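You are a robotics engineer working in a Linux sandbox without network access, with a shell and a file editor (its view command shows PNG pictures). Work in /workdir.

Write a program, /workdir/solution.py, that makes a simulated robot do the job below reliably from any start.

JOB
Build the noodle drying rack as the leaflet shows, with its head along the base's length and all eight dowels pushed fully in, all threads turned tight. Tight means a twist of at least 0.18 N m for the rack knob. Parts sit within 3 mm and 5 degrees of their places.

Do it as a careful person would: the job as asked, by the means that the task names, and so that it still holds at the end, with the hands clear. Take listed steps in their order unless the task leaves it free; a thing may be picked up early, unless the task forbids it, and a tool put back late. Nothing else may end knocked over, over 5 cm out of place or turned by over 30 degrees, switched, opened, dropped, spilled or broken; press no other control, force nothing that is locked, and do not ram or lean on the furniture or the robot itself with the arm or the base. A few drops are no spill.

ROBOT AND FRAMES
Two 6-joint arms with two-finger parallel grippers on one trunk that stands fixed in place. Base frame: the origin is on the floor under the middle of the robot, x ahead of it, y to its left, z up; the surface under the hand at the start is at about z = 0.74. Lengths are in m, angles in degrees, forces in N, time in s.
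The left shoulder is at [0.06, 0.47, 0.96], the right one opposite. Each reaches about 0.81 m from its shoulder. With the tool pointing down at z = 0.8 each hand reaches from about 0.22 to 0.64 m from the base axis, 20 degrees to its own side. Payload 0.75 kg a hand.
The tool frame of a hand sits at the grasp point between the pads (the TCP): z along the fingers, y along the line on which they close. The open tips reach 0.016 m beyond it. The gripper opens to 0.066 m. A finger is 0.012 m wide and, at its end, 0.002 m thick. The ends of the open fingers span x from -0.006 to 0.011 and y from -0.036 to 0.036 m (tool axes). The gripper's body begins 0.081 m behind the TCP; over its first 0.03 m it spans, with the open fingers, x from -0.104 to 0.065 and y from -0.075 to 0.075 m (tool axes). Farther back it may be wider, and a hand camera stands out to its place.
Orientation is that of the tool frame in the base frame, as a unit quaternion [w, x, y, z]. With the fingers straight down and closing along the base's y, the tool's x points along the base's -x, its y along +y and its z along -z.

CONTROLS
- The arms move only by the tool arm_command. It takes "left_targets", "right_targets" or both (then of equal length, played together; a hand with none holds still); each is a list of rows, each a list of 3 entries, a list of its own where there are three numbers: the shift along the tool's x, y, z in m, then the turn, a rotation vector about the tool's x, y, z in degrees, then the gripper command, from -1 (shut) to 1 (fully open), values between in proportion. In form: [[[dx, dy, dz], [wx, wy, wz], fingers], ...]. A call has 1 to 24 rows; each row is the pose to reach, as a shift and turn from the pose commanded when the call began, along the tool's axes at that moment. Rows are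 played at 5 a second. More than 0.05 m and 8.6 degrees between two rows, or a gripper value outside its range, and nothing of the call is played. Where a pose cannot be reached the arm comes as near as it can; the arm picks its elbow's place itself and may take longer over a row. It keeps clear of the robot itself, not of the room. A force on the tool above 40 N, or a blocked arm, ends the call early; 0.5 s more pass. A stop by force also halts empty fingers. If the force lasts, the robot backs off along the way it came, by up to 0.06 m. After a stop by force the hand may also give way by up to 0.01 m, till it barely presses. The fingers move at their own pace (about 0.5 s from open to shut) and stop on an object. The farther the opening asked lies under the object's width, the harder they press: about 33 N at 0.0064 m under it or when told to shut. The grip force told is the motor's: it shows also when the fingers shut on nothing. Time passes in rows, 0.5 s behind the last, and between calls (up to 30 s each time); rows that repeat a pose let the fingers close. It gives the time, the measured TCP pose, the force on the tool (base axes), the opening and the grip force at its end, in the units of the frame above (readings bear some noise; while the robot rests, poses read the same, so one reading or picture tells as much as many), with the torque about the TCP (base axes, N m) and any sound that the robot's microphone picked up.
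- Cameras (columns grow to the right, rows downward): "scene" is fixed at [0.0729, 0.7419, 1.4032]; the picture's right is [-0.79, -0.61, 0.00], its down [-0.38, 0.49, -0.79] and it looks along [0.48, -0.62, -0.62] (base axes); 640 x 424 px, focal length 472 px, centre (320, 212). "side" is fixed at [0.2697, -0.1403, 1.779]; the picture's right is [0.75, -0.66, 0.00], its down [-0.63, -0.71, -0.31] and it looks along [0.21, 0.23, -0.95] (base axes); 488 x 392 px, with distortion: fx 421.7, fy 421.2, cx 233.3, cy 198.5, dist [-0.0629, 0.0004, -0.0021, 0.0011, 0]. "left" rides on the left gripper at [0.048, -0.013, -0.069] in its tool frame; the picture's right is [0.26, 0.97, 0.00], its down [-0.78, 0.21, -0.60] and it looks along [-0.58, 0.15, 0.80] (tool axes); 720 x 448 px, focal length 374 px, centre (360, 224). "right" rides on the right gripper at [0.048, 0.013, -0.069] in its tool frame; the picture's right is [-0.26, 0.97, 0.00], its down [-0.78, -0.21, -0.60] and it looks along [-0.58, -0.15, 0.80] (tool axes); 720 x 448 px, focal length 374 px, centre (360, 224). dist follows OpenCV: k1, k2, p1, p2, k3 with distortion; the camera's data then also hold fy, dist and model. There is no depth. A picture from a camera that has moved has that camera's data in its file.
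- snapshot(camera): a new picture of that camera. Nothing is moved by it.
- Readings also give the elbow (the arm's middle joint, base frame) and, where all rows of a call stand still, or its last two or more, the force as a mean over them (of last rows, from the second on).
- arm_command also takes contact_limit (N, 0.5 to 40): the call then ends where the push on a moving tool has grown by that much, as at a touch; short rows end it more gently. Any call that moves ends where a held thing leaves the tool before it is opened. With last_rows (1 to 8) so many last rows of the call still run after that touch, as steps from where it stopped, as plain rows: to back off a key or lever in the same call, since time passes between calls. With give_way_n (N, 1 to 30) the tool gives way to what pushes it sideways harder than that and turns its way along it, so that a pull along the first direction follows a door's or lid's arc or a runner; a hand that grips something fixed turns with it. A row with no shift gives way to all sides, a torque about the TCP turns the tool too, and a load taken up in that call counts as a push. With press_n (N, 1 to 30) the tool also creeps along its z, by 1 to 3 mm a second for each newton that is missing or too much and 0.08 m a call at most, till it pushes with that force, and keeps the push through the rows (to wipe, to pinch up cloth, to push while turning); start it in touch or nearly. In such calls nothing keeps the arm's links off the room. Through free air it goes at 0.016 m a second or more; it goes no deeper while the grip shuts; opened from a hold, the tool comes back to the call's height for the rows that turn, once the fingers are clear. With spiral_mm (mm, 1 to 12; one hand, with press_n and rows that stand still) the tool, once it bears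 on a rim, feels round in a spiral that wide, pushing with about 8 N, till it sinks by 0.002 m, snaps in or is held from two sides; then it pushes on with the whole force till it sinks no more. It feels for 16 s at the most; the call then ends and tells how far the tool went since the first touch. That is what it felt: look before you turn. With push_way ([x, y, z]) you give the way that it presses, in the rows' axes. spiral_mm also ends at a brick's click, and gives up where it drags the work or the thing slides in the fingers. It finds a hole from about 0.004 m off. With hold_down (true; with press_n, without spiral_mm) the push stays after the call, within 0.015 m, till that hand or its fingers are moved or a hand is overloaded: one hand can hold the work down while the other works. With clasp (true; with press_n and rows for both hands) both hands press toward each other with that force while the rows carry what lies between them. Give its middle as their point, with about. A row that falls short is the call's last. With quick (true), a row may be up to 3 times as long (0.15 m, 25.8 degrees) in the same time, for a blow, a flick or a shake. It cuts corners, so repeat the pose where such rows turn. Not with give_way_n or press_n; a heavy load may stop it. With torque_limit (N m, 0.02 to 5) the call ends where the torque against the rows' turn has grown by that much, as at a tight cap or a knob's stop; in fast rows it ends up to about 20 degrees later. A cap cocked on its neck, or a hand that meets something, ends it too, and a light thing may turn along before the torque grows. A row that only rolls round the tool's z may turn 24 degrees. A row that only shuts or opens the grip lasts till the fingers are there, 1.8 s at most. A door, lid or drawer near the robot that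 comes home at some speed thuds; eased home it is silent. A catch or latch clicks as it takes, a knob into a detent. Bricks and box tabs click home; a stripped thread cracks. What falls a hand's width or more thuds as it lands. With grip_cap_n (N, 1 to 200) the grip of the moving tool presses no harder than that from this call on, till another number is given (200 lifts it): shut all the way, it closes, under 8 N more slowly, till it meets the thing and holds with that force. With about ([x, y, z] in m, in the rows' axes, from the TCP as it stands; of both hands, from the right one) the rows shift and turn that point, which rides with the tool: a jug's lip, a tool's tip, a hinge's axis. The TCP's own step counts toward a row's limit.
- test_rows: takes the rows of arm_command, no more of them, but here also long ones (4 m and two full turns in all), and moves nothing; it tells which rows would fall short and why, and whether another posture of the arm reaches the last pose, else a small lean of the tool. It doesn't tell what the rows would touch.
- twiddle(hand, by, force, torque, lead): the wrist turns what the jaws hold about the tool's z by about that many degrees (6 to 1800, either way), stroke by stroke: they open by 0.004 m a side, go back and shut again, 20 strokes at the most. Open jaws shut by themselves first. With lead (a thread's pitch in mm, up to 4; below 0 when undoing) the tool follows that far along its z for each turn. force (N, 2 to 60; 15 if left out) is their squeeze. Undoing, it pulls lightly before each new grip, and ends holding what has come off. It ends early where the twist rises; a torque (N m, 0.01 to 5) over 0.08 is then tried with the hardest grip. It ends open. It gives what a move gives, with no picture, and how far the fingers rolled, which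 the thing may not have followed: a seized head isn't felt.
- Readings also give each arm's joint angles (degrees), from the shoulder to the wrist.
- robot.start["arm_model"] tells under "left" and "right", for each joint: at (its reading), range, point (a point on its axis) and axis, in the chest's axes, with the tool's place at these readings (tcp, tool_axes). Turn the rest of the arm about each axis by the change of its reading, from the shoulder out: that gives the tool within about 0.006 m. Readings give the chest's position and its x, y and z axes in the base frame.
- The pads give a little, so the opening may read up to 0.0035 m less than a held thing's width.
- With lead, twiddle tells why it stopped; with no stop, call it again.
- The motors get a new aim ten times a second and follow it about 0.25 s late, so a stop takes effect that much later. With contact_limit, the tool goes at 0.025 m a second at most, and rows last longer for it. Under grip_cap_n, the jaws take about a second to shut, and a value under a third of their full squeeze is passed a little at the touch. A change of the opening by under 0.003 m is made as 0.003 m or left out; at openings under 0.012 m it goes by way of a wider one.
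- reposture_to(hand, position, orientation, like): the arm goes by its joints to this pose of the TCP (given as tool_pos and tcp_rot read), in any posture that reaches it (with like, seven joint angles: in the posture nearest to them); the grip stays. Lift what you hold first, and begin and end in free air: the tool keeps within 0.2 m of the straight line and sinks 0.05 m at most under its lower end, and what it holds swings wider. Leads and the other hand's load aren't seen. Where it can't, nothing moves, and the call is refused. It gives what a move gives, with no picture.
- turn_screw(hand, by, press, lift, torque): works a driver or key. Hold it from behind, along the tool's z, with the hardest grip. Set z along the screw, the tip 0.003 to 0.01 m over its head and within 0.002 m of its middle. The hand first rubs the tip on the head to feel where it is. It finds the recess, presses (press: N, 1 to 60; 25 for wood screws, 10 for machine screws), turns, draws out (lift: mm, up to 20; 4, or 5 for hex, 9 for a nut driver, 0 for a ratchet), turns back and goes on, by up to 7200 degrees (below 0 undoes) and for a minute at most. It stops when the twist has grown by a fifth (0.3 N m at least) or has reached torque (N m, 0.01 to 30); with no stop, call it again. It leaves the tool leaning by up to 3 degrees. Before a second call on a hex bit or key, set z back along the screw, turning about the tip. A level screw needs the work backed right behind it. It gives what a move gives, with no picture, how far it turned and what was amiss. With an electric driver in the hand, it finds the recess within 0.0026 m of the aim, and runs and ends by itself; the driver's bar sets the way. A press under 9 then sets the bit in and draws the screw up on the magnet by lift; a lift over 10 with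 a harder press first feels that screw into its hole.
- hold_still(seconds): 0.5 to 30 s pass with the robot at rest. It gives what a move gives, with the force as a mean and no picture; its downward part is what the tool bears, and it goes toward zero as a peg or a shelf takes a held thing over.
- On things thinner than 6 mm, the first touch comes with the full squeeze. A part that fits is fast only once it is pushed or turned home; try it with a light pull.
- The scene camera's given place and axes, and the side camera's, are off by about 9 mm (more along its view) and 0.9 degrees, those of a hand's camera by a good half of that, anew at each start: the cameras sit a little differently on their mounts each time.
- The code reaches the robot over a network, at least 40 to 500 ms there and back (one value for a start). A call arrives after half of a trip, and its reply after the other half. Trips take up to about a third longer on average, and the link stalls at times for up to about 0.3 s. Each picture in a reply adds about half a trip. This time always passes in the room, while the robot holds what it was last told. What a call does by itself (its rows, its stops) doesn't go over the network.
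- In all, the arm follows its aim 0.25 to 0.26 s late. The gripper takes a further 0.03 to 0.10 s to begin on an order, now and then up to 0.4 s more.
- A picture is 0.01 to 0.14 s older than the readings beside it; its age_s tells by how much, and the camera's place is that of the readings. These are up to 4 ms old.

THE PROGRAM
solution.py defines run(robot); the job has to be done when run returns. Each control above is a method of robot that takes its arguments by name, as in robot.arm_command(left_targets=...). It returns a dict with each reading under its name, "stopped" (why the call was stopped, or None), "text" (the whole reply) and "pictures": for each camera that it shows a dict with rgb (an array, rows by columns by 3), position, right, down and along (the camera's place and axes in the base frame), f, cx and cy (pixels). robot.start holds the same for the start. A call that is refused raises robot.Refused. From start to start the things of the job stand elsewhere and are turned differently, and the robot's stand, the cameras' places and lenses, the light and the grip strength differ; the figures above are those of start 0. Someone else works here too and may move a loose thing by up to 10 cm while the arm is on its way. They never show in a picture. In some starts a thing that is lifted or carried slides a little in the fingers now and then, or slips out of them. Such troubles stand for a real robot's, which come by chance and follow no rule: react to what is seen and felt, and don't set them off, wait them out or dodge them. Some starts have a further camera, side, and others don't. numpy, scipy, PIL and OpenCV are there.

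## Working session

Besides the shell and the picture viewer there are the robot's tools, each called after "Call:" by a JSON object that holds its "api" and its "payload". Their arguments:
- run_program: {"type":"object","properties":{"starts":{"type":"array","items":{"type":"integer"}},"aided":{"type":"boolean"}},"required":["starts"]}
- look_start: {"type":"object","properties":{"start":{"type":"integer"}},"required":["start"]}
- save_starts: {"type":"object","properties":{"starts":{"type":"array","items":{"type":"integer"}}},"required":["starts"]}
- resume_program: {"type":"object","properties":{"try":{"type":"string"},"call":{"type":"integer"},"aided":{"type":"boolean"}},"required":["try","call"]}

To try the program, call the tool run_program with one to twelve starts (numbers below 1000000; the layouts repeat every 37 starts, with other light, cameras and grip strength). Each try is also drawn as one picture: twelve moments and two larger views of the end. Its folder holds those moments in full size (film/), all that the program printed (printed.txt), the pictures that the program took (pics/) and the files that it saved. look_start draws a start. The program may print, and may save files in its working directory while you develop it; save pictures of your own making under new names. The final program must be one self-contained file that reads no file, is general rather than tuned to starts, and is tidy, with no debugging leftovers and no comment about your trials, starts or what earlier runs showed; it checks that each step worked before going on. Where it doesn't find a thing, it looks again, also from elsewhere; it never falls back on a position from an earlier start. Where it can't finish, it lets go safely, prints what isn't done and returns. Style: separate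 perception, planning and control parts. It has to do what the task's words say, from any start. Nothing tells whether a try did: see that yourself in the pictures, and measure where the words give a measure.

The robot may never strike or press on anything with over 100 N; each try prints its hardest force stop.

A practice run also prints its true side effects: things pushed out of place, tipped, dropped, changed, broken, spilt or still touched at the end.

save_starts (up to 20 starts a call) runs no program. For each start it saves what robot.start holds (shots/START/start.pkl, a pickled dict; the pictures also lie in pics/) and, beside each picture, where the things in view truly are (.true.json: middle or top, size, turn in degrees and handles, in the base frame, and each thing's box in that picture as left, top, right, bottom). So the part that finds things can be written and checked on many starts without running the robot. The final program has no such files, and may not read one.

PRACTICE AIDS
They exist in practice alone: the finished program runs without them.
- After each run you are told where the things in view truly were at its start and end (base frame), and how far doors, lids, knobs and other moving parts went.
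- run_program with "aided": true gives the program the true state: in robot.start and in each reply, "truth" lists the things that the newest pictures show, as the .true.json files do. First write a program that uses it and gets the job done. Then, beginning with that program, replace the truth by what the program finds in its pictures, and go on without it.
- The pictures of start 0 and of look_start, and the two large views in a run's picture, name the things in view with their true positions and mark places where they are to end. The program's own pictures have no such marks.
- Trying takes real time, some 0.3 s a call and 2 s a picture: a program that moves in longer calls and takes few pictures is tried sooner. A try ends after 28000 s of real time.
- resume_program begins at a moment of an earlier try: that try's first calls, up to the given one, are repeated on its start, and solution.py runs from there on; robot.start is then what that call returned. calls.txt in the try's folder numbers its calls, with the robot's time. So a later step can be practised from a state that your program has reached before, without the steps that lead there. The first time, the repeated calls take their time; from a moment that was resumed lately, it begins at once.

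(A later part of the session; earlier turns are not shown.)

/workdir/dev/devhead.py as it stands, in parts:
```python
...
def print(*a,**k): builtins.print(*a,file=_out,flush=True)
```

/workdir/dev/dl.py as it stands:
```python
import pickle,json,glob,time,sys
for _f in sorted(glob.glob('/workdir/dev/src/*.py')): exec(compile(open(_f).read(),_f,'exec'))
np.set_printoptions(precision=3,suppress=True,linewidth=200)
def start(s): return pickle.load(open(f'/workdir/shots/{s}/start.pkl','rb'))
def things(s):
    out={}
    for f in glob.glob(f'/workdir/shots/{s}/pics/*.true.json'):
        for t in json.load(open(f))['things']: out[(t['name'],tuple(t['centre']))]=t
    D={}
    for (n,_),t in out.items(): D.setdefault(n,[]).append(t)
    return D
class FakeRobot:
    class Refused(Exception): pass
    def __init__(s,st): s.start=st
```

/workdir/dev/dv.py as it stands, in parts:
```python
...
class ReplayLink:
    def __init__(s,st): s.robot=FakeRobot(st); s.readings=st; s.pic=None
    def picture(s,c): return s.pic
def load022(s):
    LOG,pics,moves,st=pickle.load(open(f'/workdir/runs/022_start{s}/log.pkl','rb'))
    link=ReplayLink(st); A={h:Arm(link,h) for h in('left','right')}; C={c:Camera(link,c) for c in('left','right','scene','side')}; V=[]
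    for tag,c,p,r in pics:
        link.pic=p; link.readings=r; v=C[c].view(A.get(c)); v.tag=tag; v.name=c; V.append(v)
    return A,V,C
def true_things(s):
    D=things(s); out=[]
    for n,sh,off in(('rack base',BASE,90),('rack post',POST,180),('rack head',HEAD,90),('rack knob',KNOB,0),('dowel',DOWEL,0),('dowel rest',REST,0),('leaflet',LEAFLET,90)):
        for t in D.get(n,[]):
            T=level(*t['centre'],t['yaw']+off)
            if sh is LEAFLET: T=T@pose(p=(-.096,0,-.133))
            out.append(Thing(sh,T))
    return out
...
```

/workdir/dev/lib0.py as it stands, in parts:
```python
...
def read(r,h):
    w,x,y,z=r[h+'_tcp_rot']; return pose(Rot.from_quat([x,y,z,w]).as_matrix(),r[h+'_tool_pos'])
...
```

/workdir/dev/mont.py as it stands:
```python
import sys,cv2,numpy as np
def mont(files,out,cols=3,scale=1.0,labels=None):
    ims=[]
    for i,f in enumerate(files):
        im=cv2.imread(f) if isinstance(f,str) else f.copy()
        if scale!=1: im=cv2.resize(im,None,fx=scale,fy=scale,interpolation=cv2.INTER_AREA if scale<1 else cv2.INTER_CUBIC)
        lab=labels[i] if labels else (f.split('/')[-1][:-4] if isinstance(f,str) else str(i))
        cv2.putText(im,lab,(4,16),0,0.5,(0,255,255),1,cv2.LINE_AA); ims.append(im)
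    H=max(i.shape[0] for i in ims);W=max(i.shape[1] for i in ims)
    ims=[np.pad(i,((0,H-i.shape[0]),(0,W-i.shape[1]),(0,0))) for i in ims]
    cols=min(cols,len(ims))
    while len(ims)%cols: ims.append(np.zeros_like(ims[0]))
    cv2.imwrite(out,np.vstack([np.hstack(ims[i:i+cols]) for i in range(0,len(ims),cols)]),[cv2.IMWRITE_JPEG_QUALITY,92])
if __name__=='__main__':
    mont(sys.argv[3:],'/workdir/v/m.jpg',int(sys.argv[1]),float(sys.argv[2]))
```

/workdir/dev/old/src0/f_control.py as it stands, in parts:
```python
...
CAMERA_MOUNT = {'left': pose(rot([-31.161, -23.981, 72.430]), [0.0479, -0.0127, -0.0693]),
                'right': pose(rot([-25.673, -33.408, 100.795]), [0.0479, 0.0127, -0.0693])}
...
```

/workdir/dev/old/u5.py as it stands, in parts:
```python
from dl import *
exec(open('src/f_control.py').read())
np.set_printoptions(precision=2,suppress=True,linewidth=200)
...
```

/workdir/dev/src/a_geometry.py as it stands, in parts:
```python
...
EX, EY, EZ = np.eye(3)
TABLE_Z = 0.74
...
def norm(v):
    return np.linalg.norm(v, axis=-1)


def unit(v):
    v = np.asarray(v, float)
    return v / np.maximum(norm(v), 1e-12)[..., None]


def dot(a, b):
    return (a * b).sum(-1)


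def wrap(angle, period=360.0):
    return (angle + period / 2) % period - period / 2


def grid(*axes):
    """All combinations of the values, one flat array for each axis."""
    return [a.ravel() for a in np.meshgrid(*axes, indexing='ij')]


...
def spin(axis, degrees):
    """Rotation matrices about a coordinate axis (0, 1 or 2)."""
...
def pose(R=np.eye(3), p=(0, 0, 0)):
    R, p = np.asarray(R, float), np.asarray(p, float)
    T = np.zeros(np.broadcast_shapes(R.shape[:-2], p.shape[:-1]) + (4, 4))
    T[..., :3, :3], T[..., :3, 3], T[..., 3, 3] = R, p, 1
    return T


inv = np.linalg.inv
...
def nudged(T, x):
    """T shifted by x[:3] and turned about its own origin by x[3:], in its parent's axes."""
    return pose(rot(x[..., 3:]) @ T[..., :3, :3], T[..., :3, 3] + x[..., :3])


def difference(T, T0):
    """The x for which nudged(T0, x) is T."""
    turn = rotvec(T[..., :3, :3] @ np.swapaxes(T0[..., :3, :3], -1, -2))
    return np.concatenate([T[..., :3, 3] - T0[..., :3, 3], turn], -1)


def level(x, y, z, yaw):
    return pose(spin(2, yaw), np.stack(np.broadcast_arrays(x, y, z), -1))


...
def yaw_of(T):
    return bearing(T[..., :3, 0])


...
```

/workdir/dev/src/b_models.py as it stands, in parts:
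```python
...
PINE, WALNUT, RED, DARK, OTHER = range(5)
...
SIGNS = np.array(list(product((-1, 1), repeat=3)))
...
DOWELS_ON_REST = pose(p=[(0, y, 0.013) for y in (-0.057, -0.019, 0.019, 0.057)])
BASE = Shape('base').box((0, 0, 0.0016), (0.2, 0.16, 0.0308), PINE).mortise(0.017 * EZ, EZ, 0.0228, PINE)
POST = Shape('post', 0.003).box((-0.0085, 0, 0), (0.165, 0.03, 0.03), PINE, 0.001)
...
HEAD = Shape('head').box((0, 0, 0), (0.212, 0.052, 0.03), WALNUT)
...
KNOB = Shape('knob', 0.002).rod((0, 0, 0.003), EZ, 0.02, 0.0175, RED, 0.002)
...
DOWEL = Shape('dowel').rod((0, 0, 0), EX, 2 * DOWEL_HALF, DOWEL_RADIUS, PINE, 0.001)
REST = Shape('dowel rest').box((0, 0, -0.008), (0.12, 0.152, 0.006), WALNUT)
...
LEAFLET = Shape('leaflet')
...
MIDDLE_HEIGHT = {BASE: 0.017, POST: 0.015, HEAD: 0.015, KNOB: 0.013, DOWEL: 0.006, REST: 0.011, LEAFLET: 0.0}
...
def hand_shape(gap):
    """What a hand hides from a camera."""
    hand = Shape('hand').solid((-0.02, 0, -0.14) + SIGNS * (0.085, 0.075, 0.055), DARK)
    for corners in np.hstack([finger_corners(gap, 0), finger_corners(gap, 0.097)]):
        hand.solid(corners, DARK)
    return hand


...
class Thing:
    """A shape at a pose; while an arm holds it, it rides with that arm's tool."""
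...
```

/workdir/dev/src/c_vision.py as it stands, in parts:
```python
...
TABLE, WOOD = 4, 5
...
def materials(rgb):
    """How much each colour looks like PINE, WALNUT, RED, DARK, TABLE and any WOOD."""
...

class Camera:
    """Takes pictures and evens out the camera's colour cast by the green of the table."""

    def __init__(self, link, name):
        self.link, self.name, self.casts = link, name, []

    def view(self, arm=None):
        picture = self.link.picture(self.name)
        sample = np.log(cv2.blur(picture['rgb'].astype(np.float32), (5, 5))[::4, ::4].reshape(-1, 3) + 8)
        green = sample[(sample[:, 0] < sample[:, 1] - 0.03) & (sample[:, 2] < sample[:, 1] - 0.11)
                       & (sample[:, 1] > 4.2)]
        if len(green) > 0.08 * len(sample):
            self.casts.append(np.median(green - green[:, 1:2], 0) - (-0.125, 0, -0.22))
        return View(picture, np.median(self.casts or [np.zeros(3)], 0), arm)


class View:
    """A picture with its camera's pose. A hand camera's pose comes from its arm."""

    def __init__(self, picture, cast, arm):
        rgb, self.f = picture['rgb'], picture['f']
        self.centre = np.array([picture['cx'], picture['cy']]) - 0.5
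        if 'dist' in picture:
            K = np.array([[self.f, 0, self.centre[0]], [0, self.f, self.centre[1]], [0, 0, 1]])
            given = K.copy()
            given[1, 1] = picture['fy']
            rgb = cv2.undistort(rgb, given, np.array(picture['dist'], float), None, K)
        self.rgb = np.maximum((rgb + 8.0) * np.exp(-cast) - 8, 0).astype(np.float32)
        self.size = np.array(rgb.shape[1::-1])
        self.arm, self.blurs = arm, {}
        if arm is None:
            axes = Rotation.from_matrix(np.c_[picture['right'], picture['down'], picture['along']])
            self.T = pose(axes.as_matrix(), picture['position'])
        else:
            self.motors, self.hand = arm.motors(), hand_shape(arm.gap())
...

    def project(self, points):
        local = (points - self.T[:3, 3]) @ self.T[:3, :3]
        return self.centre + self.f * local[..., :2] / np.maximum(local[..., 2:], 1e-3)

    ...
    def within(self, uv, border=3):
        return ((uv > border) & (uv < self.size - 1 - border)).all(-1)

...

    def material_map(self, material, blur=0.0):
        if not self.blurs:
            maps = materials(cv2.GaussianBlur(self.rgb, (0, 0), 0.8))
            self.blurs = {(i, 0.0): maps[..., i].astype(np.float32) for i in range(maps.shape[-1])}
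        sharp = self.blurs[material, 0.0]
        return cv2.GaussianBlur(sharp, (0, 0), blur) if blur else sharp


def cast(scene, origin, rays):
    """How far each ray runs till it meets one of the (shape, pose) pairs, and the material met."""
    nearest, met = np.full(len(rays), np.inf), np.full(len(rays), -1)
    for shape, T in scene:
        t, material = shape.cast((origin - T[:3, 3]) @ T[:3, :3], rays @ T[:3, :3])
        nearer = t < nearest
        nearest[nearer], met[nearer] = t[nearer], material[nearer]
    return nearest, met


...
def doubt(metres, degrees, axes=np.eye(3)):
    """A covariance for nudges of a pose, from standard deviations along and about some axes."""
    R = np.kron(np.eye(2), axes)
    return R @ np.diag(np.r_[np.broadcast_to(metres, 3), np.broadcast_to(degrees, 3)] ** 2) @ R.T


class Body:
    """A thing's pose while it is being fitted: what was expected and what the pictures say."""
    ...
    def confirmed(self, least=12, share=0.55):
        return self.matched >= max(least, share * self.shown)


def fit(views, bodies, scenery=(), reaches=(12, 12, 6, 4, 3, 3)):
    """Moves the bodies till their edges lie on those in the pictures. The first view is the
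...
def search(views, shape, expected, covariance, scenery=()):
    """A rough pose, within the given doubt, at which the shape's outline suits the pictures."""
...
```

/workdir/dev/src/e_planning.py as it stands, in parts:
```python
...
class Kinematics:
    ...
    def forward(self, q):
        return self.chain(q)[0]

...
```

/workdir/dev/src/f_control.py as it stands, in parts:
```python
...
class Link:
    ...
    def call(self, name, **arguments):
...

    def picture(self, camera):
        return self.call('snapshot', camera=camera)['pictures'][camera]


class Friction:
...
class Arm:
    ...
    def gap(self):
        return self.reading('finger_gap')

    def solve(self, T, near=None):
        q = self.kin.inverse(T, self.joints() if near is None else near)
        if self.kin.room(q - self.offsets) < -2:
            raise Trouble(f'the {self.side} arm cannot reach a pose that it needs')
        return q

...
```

View /workdir/v/m.jpg

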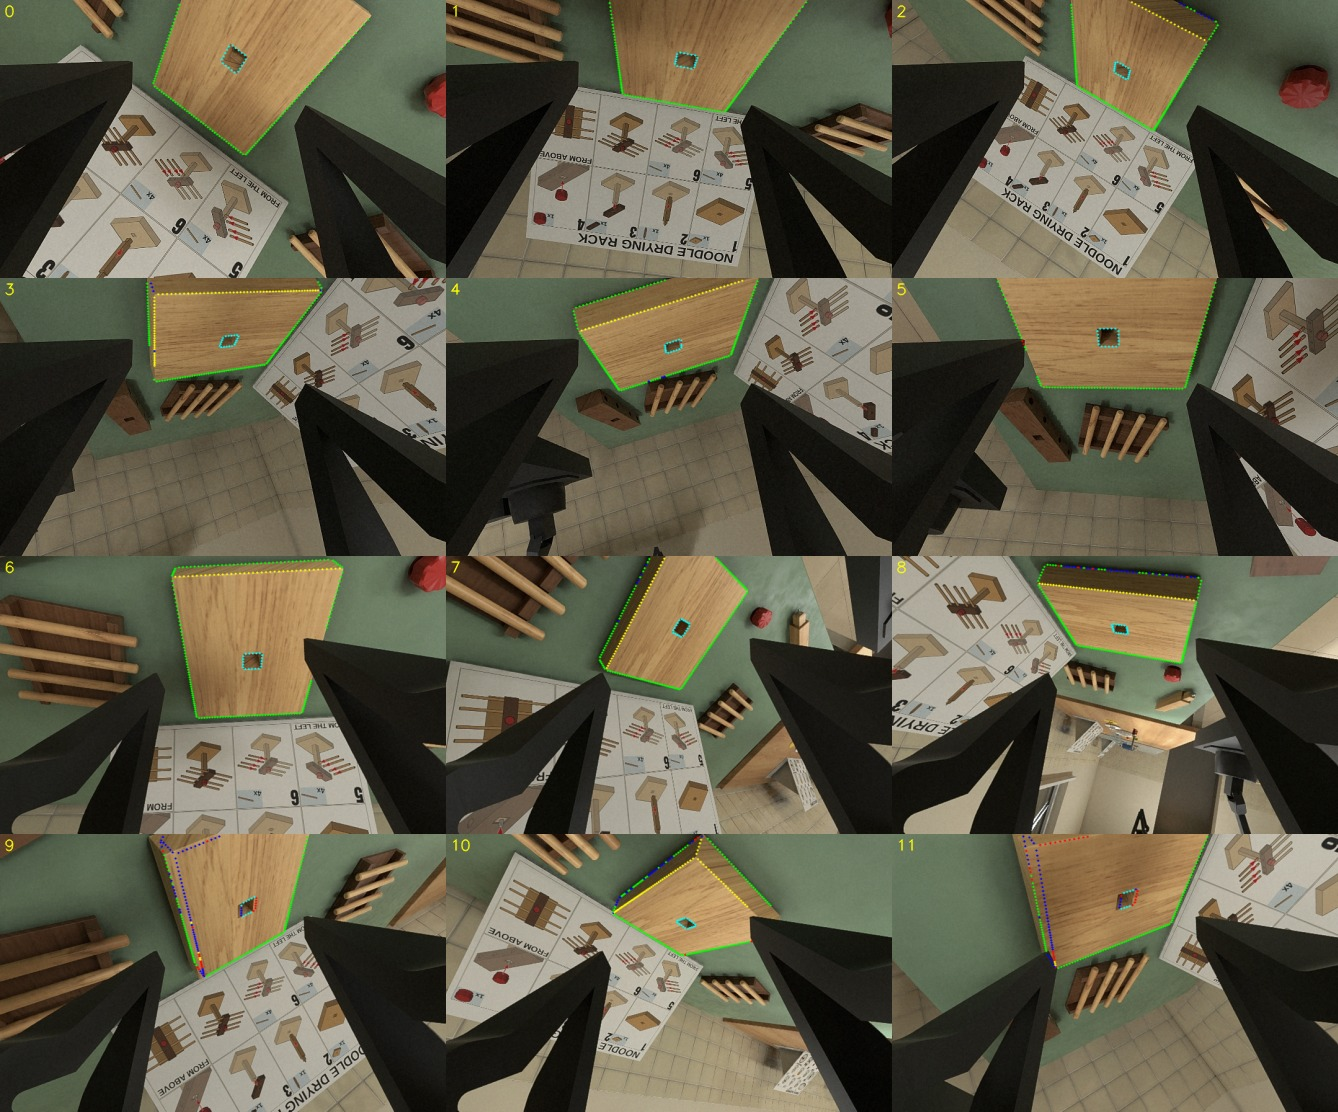

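```bash
cd /workdir/dev && python3 - <<'E'
import re
s=open('src/c_vision.py').read()
a=s.index('class Camera:'); b=s.index('    def project(self')
s=s[:a]+'''class Camera:
    """A hand's camera. Its colour cast is evened out by the green of the table."""

    def __init__(self, arm):
        self.arm, self.casts = arm, []

    def view(self):
        picture = self.arm.picture()
        sample = np.log(cv2.blur(picture['rgb'].astype(np.float32), (5, 5))[::4, ::4].reshape(-1, 3) + 8)
        green = sample[(sample[:, 0] < sample[:, 1] - 0.03) & (sample[:, 2] < sample[:, 1] - 0.11)
                       & (sample[:, 1] > 4.2)]
        if len(green) > 0.08 * len(sample):
            self.casts.append(np.median(green - green[:, 1:2], 0) - (-0.125, 0, -0.22))
        return View(self.arm, picture, np.median(self.casts or [np.zeros(3)], 0))


class View:
    """A picture, with the camera's pose as the arm's calibration gives it."""

    def __init__(self, arm, picture, cast):
        self.rgb = np.maximum((picture['rgb'] + 8.0) * np.exp(-cast) - 8, 0).astype(np.float32)
        self.f, self.centre = picture['f'], np.array([picture['cx'], picture['cy']]) - 0.5
        self.size = np.array(self.rgb.shape[1::-1])
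        self.arm, self.motors, self.hand = arm, arm.motors(), hand_shape(arm.gap())
        self.looks = materials(cv2.GaussianBlur(self.rgb, (0, 0), 0.8)).astype(np.float32)
        self.relocate()

    def relocate(self):
        self.T = self.arm.kin.forward(self.motors + self.arm.offsets) @ self.arm.mount

    def own_hand(self):
        return [(self.hand, self.T @ inv(self.arm.mount))]

'''+s[b:]
a=s.index('    def material_map'); b=s.index('def cast(')
s=s[:a]+'''    def material_map(self, material, blur):
        return cv2.GaussianBlur(np.ascontiguousarray(self.looks[..., material]), (0, 0), blur)

    def shows(self, points, scene=()):
        """Which points lie in the picture with nothing in front of them."""
        eye = self.T[:3, 3]
        return (self.within(self.project(points)) & ((points - eye) @ self.T[:3, 2] > 0.02)
                & (cast([*scene, *self.own_hand()], eye, unit(points - eye))[0] > norm(points - eye) - 0.004))


'''+s[b:]
open('src/c_vision.py','w').write(s)
s=open('src/f_control.py').read()
s=s.replace('''
    def picture(self, camera):
        return self.call('snapshot', camera=camera)['pictures'][camera]
''','')
s=s.replace('''    def solve(self, T''','''    def picture(self):
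        return self.link.call('snapshot', camera=self.side)['pictures'][self.side]

    def solve(self, T''')
open('src/f_control.py','w').write(s)
E
cat > src/d_survey.py <<'E'
CELL = 0.004
MAP_X, MAP_Y = np.arange(0.2, 0.95, CELL), np.arange(-0.68, 0.68, CELL)
PROBE_HEIGHTS = {BASE: (0.005, 0.032), POST: (0.005, 0.025), HEAD: (0.003, 0.028), KNOB: (0.004, 0.02),
                 DOWEL: (0.004, 0.008), REST: (0.002, 0.006), LEAFLET: (0.002, 0.006)}


def ground_plan(views, shape, scenery):
    """For each cell of the table: 1 where the shape's material stands, -1 where the table is bare."""
    total, weights = 0, 0.3
    for view in views:
        filled, bare, weight = 1, 0, 1
        for height in PROBE_HEIGHTS[shape]:
            points = np.column_stack(grid(MAP_X, MAP_Y, [TABLE_Z + height]))
            uv = view.project(points).reshape(len(MAP_X), -1, 2)
            looks = {i: view.sample(uv, view.material_map(i, 0.5)).ravel() for i in (TABLE, DARK, WOOD, RED)}
            paper = 1 - sum(looks.values())
            filled = np.minimum(filled, {KNOB: looks[RED], LEAFLET: paper}.get(shape, looks[WOOD]))
            bare = np.maximum(bare, looks[TABLE])
            inside = view.within(uv).ravel()
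            inside[inside] = view.shows(points[inside], scenery)
            weight = weight * inside
        away = points - view.T[:3, 3]
        weight = weight * (0.5 * np.abs(away[:, 2]) / dot(away, away)) ** 2 * 4
        total, weights = total + weight * (filled - bare), weights + weight
    return (total / weights).reshape(len(MAP_X), -1).astype(np.float32)


def footprint_template(shape, yaw):
    """Weights that add up what lies under a shape's footprint and take off what lies around it."""
    half = max(norm(corner[:2]) for box in shape.boxes for corner in box) + 0.02
    steps = np.arange(-int(half / CELL), int(half / CELL) + 1) * CELL
    points = (np.column_stack(grid(steps, steps, [0])) @ spin(2, yaw))[:, :2]
    outside = np.min([np.maximum(low[:2] - points, points - high[:2]).max(1) for low, high in shape.boxes], 0)
    inner, outer = np.clip(-outside / CELL + 0.3, 0, 1), (outside > 0.003) & (outside < 0.016)
    return (inner / inner.sum() - outer / outer.sum()).reshape(len(steps), -1).astype(np.float32) / 2


def likely_poses(views, shape, scenery=(), count=3, least=0.45):
    """The best places for a shape on the table, each with its score."""
    plan = ground_plan(views, shape, scenery)
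    yaws = {KNOB: [0], LEAFLET: np.arange(-40, 41, 4)}.get(shape, np.arange(0, 180, 4))
    scores = np.array([cv2.filter2D(plan, -1, footprint_template(shape, yaw), borderType=cv2.BORDER_CONSTANT)
                       for yaw in yaws])
    best, turn, found = scores.max(0), scores.argmax(0), []
    while len(found) < count and best.max() > least:
        i, j = np.unravel_index(best.argmax(), best.shape)
        found.append((best[i, j], level(MAP_X[i], MAP_Y[j], TABLE_Z + MIDDLE_HEIGHT[shape], yaws[turn[i, j]])))
        best[np.hypot(*np.meshgrid(MAP_Y - MAP_Y[j], MAP_X - MAP_X[i])) < (0.025 if shape is DOWEL else 0.07)] = -1
    return found


def lying_doubt(metres, degrees):
    return doubt((metres, metres, 0.0015), (0.4, 0.4, degrees))


def fit_lying(views, shape, T, scenery, loaded=False):
    """Fits a shape that lies on the table near a pose; a loaded rest is fitted with its dowels."""
    body = Body(shape, T, lying_doubt(0.008, 0.01 if shape is KNOB else 5))
    bodies = [body] + [Body(DOWEL, T @ place, doubt((0.008, 0.008, 0.0015), (0.01, 0.4, 5), T[:3, :3]))
                       for place in DOWELS_ON_REST if loaded]
    fit(views, bodies, scenery, reaches=(12, 8, 6, 4, 3, 3))
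    return bodies


def best_views(views, T, scenery, count=4):
    """The views that show the most of what lies around a pose, from near by."""
    points = T[:3, 3] + SIGNS * (0.05, 0.05, 0) + 0.02 * EZ
    worth = np.array([view.shows(points, scenery).mean() / norm(view.T[:3, 3] - T[:3, 3]) ** 2 for view in views])
    return [views[i] for i in np.argsort(-worth)[:count] if worth[i] > 0]


def identify(views, shape, scenery=(), count=1, loaded=False):
    """Up to `count` things of a shape that lie on the table; each is a list of fitted bodies."""
    found = []
    for _, T in likely_poses(views, shape, scenery, count + 2):
        nearest = best_views(views, T, scenery)
        turns = {POST: (0, 180), REST: (0, 90)}.get(shape, (0,))
        fits = [fit_lying(nearest, shape, T @ pose(spin(2, turn)), scenery, loaded) for turn in turns]
        bodies = max(fits, key=lambda bodies: sum(2 * body.matched - body.shown for body in bodies))
        if bodies[0].confirmed() and len(found) < count:
            found.append(bodies)
    return found


class Sighting:
    """A thing's pose as one picture shows it, for calibration."""

    def __init__(self, view, thing, scenery, metres, degrees):
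        swing = np.eye(6)
        swing[:3, 3:] = np.radians(np.cross(np.eye(3), thing.T[:3, 3] - view.T[:3, 3])).T
        spread = swing @ doubt(metres, degrees) @ swing.T
        body = Body(thing.shape, thing.T, swing @ doubt(0.015, 3) @ swing.T)
        if metres > 0.002:
            body.T = search([view], thing.shape, thing.T, spread, scenery)
        fit([view], [body], scenery, reaches=(12, 6, 4, 3, 3) if metres > 0.002 else (4, 3, 3))
        self.view, self.thing, self.good = view, thing, body.confirmed(40, 0.7)
        self.seen = inv(view.T) @ body.T
        self.whiten = inv(np.linalg.cholesky(body.covariance + swing @ doubt(0.0003, 0.07) @ swing.T))


def calibrate(arms, sightings):
    """Finds the joints' offsets, the cameras' mounts and the poses of the sighted things that
    make all sightings agree. Returns how far each sighting is off, in standard deviations."""
    things = list(dict.fromkeys(sighting.thing for sighting in sightings))
    starts = np.array([thing.T for thing in things])
    by_arm = np.array([arms.index(sighting.view.arm) for sighting in sightings])
    of_thing = [things.index(sighting.thing) for sighting in sightings]
    motors, seen, whiten = (np.array(values) for values in zip(*[
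        (sighting.view.motors, sighting.seen, sighting.whiten) for sighting in sightings]))
    scales = np.r_[np.tile([2.5] * 6 + [0.004] * 3 + [0.35] * 3, len(arms)), np.tile([0.05, 0.05, 10], len(things))]

    def unpack(x):
        of_arms, of_things = np.split(x * scales, [12 * len(arms)])
        nudges = np.insert(of_things.reshape(-1, 3), [2, 2, 2], 0, 1)
        return [(y[:6], nudged(CAMERA_MOUNT[arm.side], y[6:]))
                for arm, y in zip(arms, of_arms.reshape(-1, 12))], nudged(starts, nudges)

    def misses(x):
        models, poses = unpack(x)
        cameras = np.array([arm.kin.forward(motors + offsets) @ mount for arm, (offsets, mount) in zip(arms, models)])
        off = difference(cameras[by_arm, range(len(seen))] @ seen, poses[of_thing])
        return (whiten @ off[..., None])[..., 0]

    x, weights = np.zeros(len(scales)), np.full(len(seen), 0.3)
    for tolerance in (20, 10, 5, 4, 4):
        x = least_squares(lambda x: np.r_[(misses(x) * weights[:, None]).ravel(), x], x, method='lm', max_nfev=600).x
        weights = 1 / (1 + (norm(misses(x)) / tolerance) ** 2)
    models, poses = unpack(x)
    for arm, (offsets, mount) in zip(arms, models):
        arm.offsets, arm.mount = offsets, mount
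    for thing, T in zip(things, poses):
        thing.T = T
    return norm(misses(x))


E
python3 - <<'E'
s=open('/workdir/dev/dv.py').read()
s=s.replace("    def picture(s,c): return s.pic","    def call(s,name,camera): return {'pictures':{camera:s.pic}}").replace("C={c:Camera(link,c) for c in('left','right','scene','side')}","C={c:Camera(A[c]) for c in A}").replace("        link.pic=p; link.readings=r; v=C[c].view(A.get(c))","        if c not in A: continue\n        link.pic=p; link.readings=r; v=C[c].view()")
open('/workdir/dev/dv.py','w').write(s)
E
cat > t7.py <<'E'
from dv import *
np.set_printoptions(precision=1,suppress=True,linewidth=220)
def err(T,shape,TT):
    c=[t for t in TT if t.shape is shape]
    if not c: return '?'
    t=min(c,key=lambda t:norm(t.T[:3,3]-T[:3,3])); d=(T[:3,3]-t.T[:3,3])*1000
    return f'({d[0]:.1f} {d[1]:.1f} {wrap(yaw_of(T)-yaw_of(t.T),360 if shape in(POST,LEAFLET) else 180):.1f})'
for s in map(int,sys.argv[1:]):
    A,V,C=load022(s); arms=list(A.values()); TT=true_things(s); t0=time.time()
    cand=[likely_poses([v],BASE,count=1,least=.2) for v in V if v.tag=='cal']
    print(s,*[f'{c[0][0]:.2f}'+err(c[0][1],BASE,TT) for c in cand[::2] if c],round(time.time()-t0,1))
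    base=Thing(BASE,max([c[0] for c in cand if c],key=lambda c:c[0])[1])
    for m,d in((.02,3),(.003,.5)):
        S=[x for x in[Sighting(v,base,[],m,d) for v in V if v.tag=='cal'] if x.good]; r=calibrate(arms,S); [v.relocate() for v in V]
        print('  ',len(S),r,err(base.T,BASE,TT),round(time.time()-t0,1))
    T=[base]; sc,L=likely_poses(V,LEAFLET,count=1,least=.1)[0]; out=[f'leaf {sc:.2f}'+err(L,LEAFLET,TT)]
    for sh,n in((REST,2),(HEAD,1),(POST,1),(KNOB,1)):
        scen=[(t.shape,t.T) for t in T]; out.append(sh.name+str(np.array([c[0]*100 for c in likely_poses(V,sh,scen,4,.2)]).round()))
        for B in identify(V,sh,scen,n,sh is REST):
            T+=[Thing(b.shape,level(*b.T[:2,3],TABLE_Z+(MIDDLE_HEIGHT[b.shape] if b is B[0] else .024),yaw_of(b.T))) for b in B]; out+=[f'{B[0].matched}/{B[0].shown}'+err(B[0].T,sh,TT)]+[f'{min(b.matched/max(b.shown,1) for b in B):.2f}']*(len(B)>1)
    print('  ',*out,round(time.time()-t0,1))
    for it in range(2):
        S=[x for x in[Sighting(v,t,[(o.shape,o.T) for o in T if o is not t],.002,.3) for v in V for t in T if t.shape in(BASE,HEAD,POST,REST) and v.shows(t.T[None,:3,3])[0] and norm(v.T[:3,3]-t.T[:3,3])<.6] if x.good]; r=calibrate(arms,S); [v.relocate() for v in V]
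    print('  ',len(S),np.percentile(r,[25,50,75,100]),*[err(t.T,t.shape,TT) for t in T if t.shape not in(DOWEL,KNOB)],round(time.time()-t0,1))
    print('  ',*[np.r_[a.offsets,difference(a.mount,CAMERA_MOUNT[a.side])*[1e3,1e3,1e3,1,1,1]] for a in arms])
    pickle.dump(([(a.offsets,a.mount) for a in arms],[(t.name,t.T) for t in T],[(x.view.arm.side,x.view.motors,x.thing.name,T.index(x.thing),x.seen,x.whiten) for x in S]),open(f'/tmp/cal{s}.pkl','wb'))
E
python3 t7.py 0 2 5
```

```text
0 0.61(-22.0 2.0 5.0) 0.66(-10.0 6.0 5.0) 0.62(-10.0 -14.0 1.0) 0.58(-10.0 -30.0 -11.0) 0.54(6.0 -2.0 -7.0) 0.68(-18.0 -6.0 -3.0) 1.9
   11 [0.9 0.5 0.7 0.8 0.8 0.5 0.8 1.9 1.8 1.5 1.2] (2.8 3.9 0.5) 2.8
   12 [0.9 0.4 0.8 1.  1.  0.6 0.8 1.9 1.1 1.2 0.8 1.2] (3.0 4.1 0.6) 3.6
   leaf 0.40? dowel rest[64. 62. 43. 40.] 270/331(8.7 5.7 0.6) 0.82 253/282(1.7 3.6 0.5) 0.90 head[85. 50. 47. 47.] 280/310(7.7 3.1 0.7) post[81. 48. 44. 35.] 369/408(1.9 2.9 0.1) knob[71. 34. 30. 27.] 56/78(3.1 3.0 -6.0) 29.9
   32 [1.  1.4 1.8 3. ] (3.7 4.2 0.7) (8.0 4.6 0.7) (3.2 4.7 0.7) (7.7 2.2 0.8) (2.5 2.9 0.2) 31.4
   [ 0.8  0.1 -0.2 -3.4 -0.4 -0.  -8.6  0.3  5.5 -0.2 -0.1  0. ] [ 1.7  0.2 -0.3 -3.1 -2.6 -3.1 -4.1 -1.1  6.8 -0.2 -0.4 -0.1]
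2 0.68(-5.0 -4.0 3.0) 0.61(-9.0 4.0 3.0) 0.66(3.0 8.0 3.0) 0.76(11.0 16.0 3.0) 0.68(-5.0 -8.0 3.0) 0.56(-9.0 24.0 3.0) 1.9
   12 [ 1.   1.7  0.8  1.   1.3  1.   0.9  0.9  0.5 24.7  0.5 15.7] (-3.0 -0.5 -0.0) 2.7
   12 [ 1.1  1.8  0.8  1.1  1.3  1.1  0.8  0.7  0.4 22.1  0.5 15.9] (-3.1 -0.5 -0.0) 3.6
   leaf 0.45(-2.5 1.0 -2.0) dowel rest[69. 62. 37. 36.] 247/312(-4.3 -0.8 0.2) 0.79 326/362(-0.1 -1.5 -0.1) 0.90 head[87. 53. 52. 50.] 358/433(-3.6 -0.4 0.1) post[86. 56. 44. 36.] 386/432(-1.5 -1.8 0.1) knob[80. 33. 31. 28.] 170/196(-1.6 0.0 9.0) 30.2
   34 [0.9 1.  1.4 3.9] (-2.5 -1.5 -0.2) (-3.4 -1.8 -0.1) (0.7 -2.5 -0.3) (-3.4 -1.0 -0.0) (-0.5 -1.4 -0.2) 31.8
   [ 0.6  0.  -0.2 -1.1 -0.  -0.9 -4.9  3.2  4.2 -0.1 -0.2  0. ] [-0.6  0.  -0.1  0.7  1.7  1.5  6.2 -1.2 -6.5  0.3  0.2  0. ]
5 0.53(17.0 7.0 88.0) 0.57(-11.0 -21.0 4.0) 0.49(13.0 -49.0 88.0) 0.55(9.0 15.0 12.0) 0.56(-15.0 7.0 8.0) 0.68(5.0 -1.0 4.0) 1.9
   10 [1.1 1.5 2.4 2.2 1.4 1.9 1.1 3.  0.8 1.2] (-4.0 5.8 0.5) 2.9
   12 [0.9 2.3 2.4 1.5 2.3 1.4 1.7 0.6 1.1 1.1 0.8 1.4] (-3.5 6.5 0.4) 3.8
   leaf 0.43? dowel rest[67. 60. 38. 33.] 266/333(-0.7 6.1 0.2) 0.80 222/307(-7.0 6.3 0.7) 0.72 head[82. 51. 49. 45.] 291/367(-3.0 5.1 1.0) post[85. 55. 47. 36.] 288/351(-4.3 17.4 -179.3) knob[63. 34. 30. 28.] 28.5
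   29 [1.1 1.5 1.7 4.2] (-3.6 5.4 0.2) (-1.1 5.3 0.1) (-5.5 4.1 0.6) (-2.6 3.3 0.8) (-3.6 16.8 -179.3) 29.8
   [-0.  -0.1  0.1 -1.1  2.4  0.6 -6.8  1.2  3.9 -0.   0.2 -0. ] [ -0.8  -0.3   0.3   3.5   0.1   3.2   6.    0.2 -11.7  -0.1  -0.    0.1]
```

```bash
cd /workdir; ls; ls dev dev/src; wc -l dev/src/*.py; cat dev/b.sh dev/devhead.py dev/dl.py dev/dv.py
```

```text
dev
pics
runs
shots
solution.py
start0
v
dev:
b.sh
devhead.py
dl.py
dv.py
e1.py
e2.py
lib0.py
models0.py
mont.py
old
src
t1.py
t2.py
t3.py
t4.py
t5.py
t6.py
t7.py
vis0.py
x0.pkl

dev/src:
a_geometry.py
b_models.py
c_vision.py
d_survey.py
e_planning.py
f_control.py
  118 dev/src/a_geometry.py
  176 dev/src/b_models.py
  248 dev/src/c_vision.py
  135 dev/src/d_survey.py
  208 dev/src/e_planning.py
  162 dev/src/f_control.py
 1047 total
cd /workdir/dev; cat src/*.py devhead.py $1 > ../solution.py
# ---- development only
import pickle
np.set_printoptions(precision=2,suppress=True,linewidth=200)
LOG=[]
_call=Link.call
def _logged(self,name,**a):
    r=_call(self,name,**a)
    LOG.append((name,a,{k:v for k,v in r.items() if k!='pictures'}))
    return r
Link.call=_logged
def truth(link,name):
    for _,_,r in LOG[::-1]+[(0,0,link.robot.start)]:
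        if 'truth' in r:
            t=[x for x in r['truth'] if x['name']==name]
            if t: return t
def brief(r):
    keep=[l for l in r['text'].split('\n') if not any(l.startswith(k) for k in('t:','left_','right_','chest','left joints','right joints','truth'))]
    return f"t={r.get('t')} stopped={r['stopped']} "+' | '.join(keep)[:400]
import builtins
_out=open('out.txt','w')
def say(*a): builtins.print(*a)
def print(*a,**k): builtins.print(*a,file=_out,flush=True)
import pickle,json,glob,time,sys
for _f in sorted(glob.glob('/workdir/dev/src/*.py')): exec(compile(open(_f).read(),_f,'exec'))
np.set_printoptions(precision=3,suppress=True,linewidth=200)
def start(s): return pickle.load(open(f'/workdir/shots/{s}/start.pkl','rb'))
def things(s):
    out={}
    for f in glob.glob(f'/workdir/shots/{s}/pics/*.true.json'):
        for t in json.load(open(f))['things']: out[(t['name'],tuple(t['centre']))]=t
    D={}
    for (n,_),t in out.items(): D.setdefault(n,[]).append(t)
    return D
class FakeRobot:
    class Refused(Exception): pass
    def __init__(s,st): s.start=st
from dl import *
from mont import mont
class ReplayLink:
    def __init__(s,st): s.robot=FakeRobot(st); s.readings=st; s.pic=None
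    def call(s,name,camera): return {'pictures':{camera:s.pic}}
def load022(s):
    LOG,pics,moves,st=pickle.load(open(f'/workdir/runs/022_start{s}/log.pkl','rb'))
    link=ReplayLink(st); A={h:Arm(link,h) for h in('left','right')}; C={c:Camera(A[c]) for c in A}; V=[]
    for tag,c,p,r in pics:
        if c not in A: continue
        link.pic=p; link.readings=r; v=C[c].view(); v.tag=tag; v.name=c; V.append(v)
    return A,V,C
def true_things(s):
    D=things(s); out=[]
    for n,sh,off in(('rack base',BASE,90),('rack post',POST,180),('rack head',HEAD,90),('rack knob',KNOB,0),('dowel',DOWEL,0),('dowel rest',REST,0),('leaflet',LEAFLET,90)):
        for t in D.get(n,[]):
            T=level(*t['centre'],t['yaw']+off)
            if sh is LEAFLET: T=T@pose(p=(-.096,0,-.133))
            out.append(Thing(sh,T))
    return out
def draw(view,bodies,scenery=(),scale=1.5,reach=3):
    im=cv2.resize(np.clip(view.rgb,0,255).astype(np.uint8)[:,:,::-1],None,fx=scale,fy=scale,interpolation=cv2.INTER_CUBIC)
    scene=[(b.shape,b.T) for b in bodies]+list(scenery)
    for b in bodies:
        P,N,mode,*k=visible_edges(view,b.shape,b.T,scene)
        if not len(P): continue
        uv=view.project(P); off,sure=find_edges(view,uv,N,mode,*k,reach)
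        for p,o,su,m in zip(uv,off,sure,mode):
            c=(255,0,0) if su<.23 else (0,0,255) if abs(o)>1.5 else [(0,255,0),(0,255,255),(255,255,0)][m]
            cv2.circle(im,tuple(((p+0.5)*scale*16-8).astype(int)),18,c,-1,cv2.LINE_AA,4)
    return im
```

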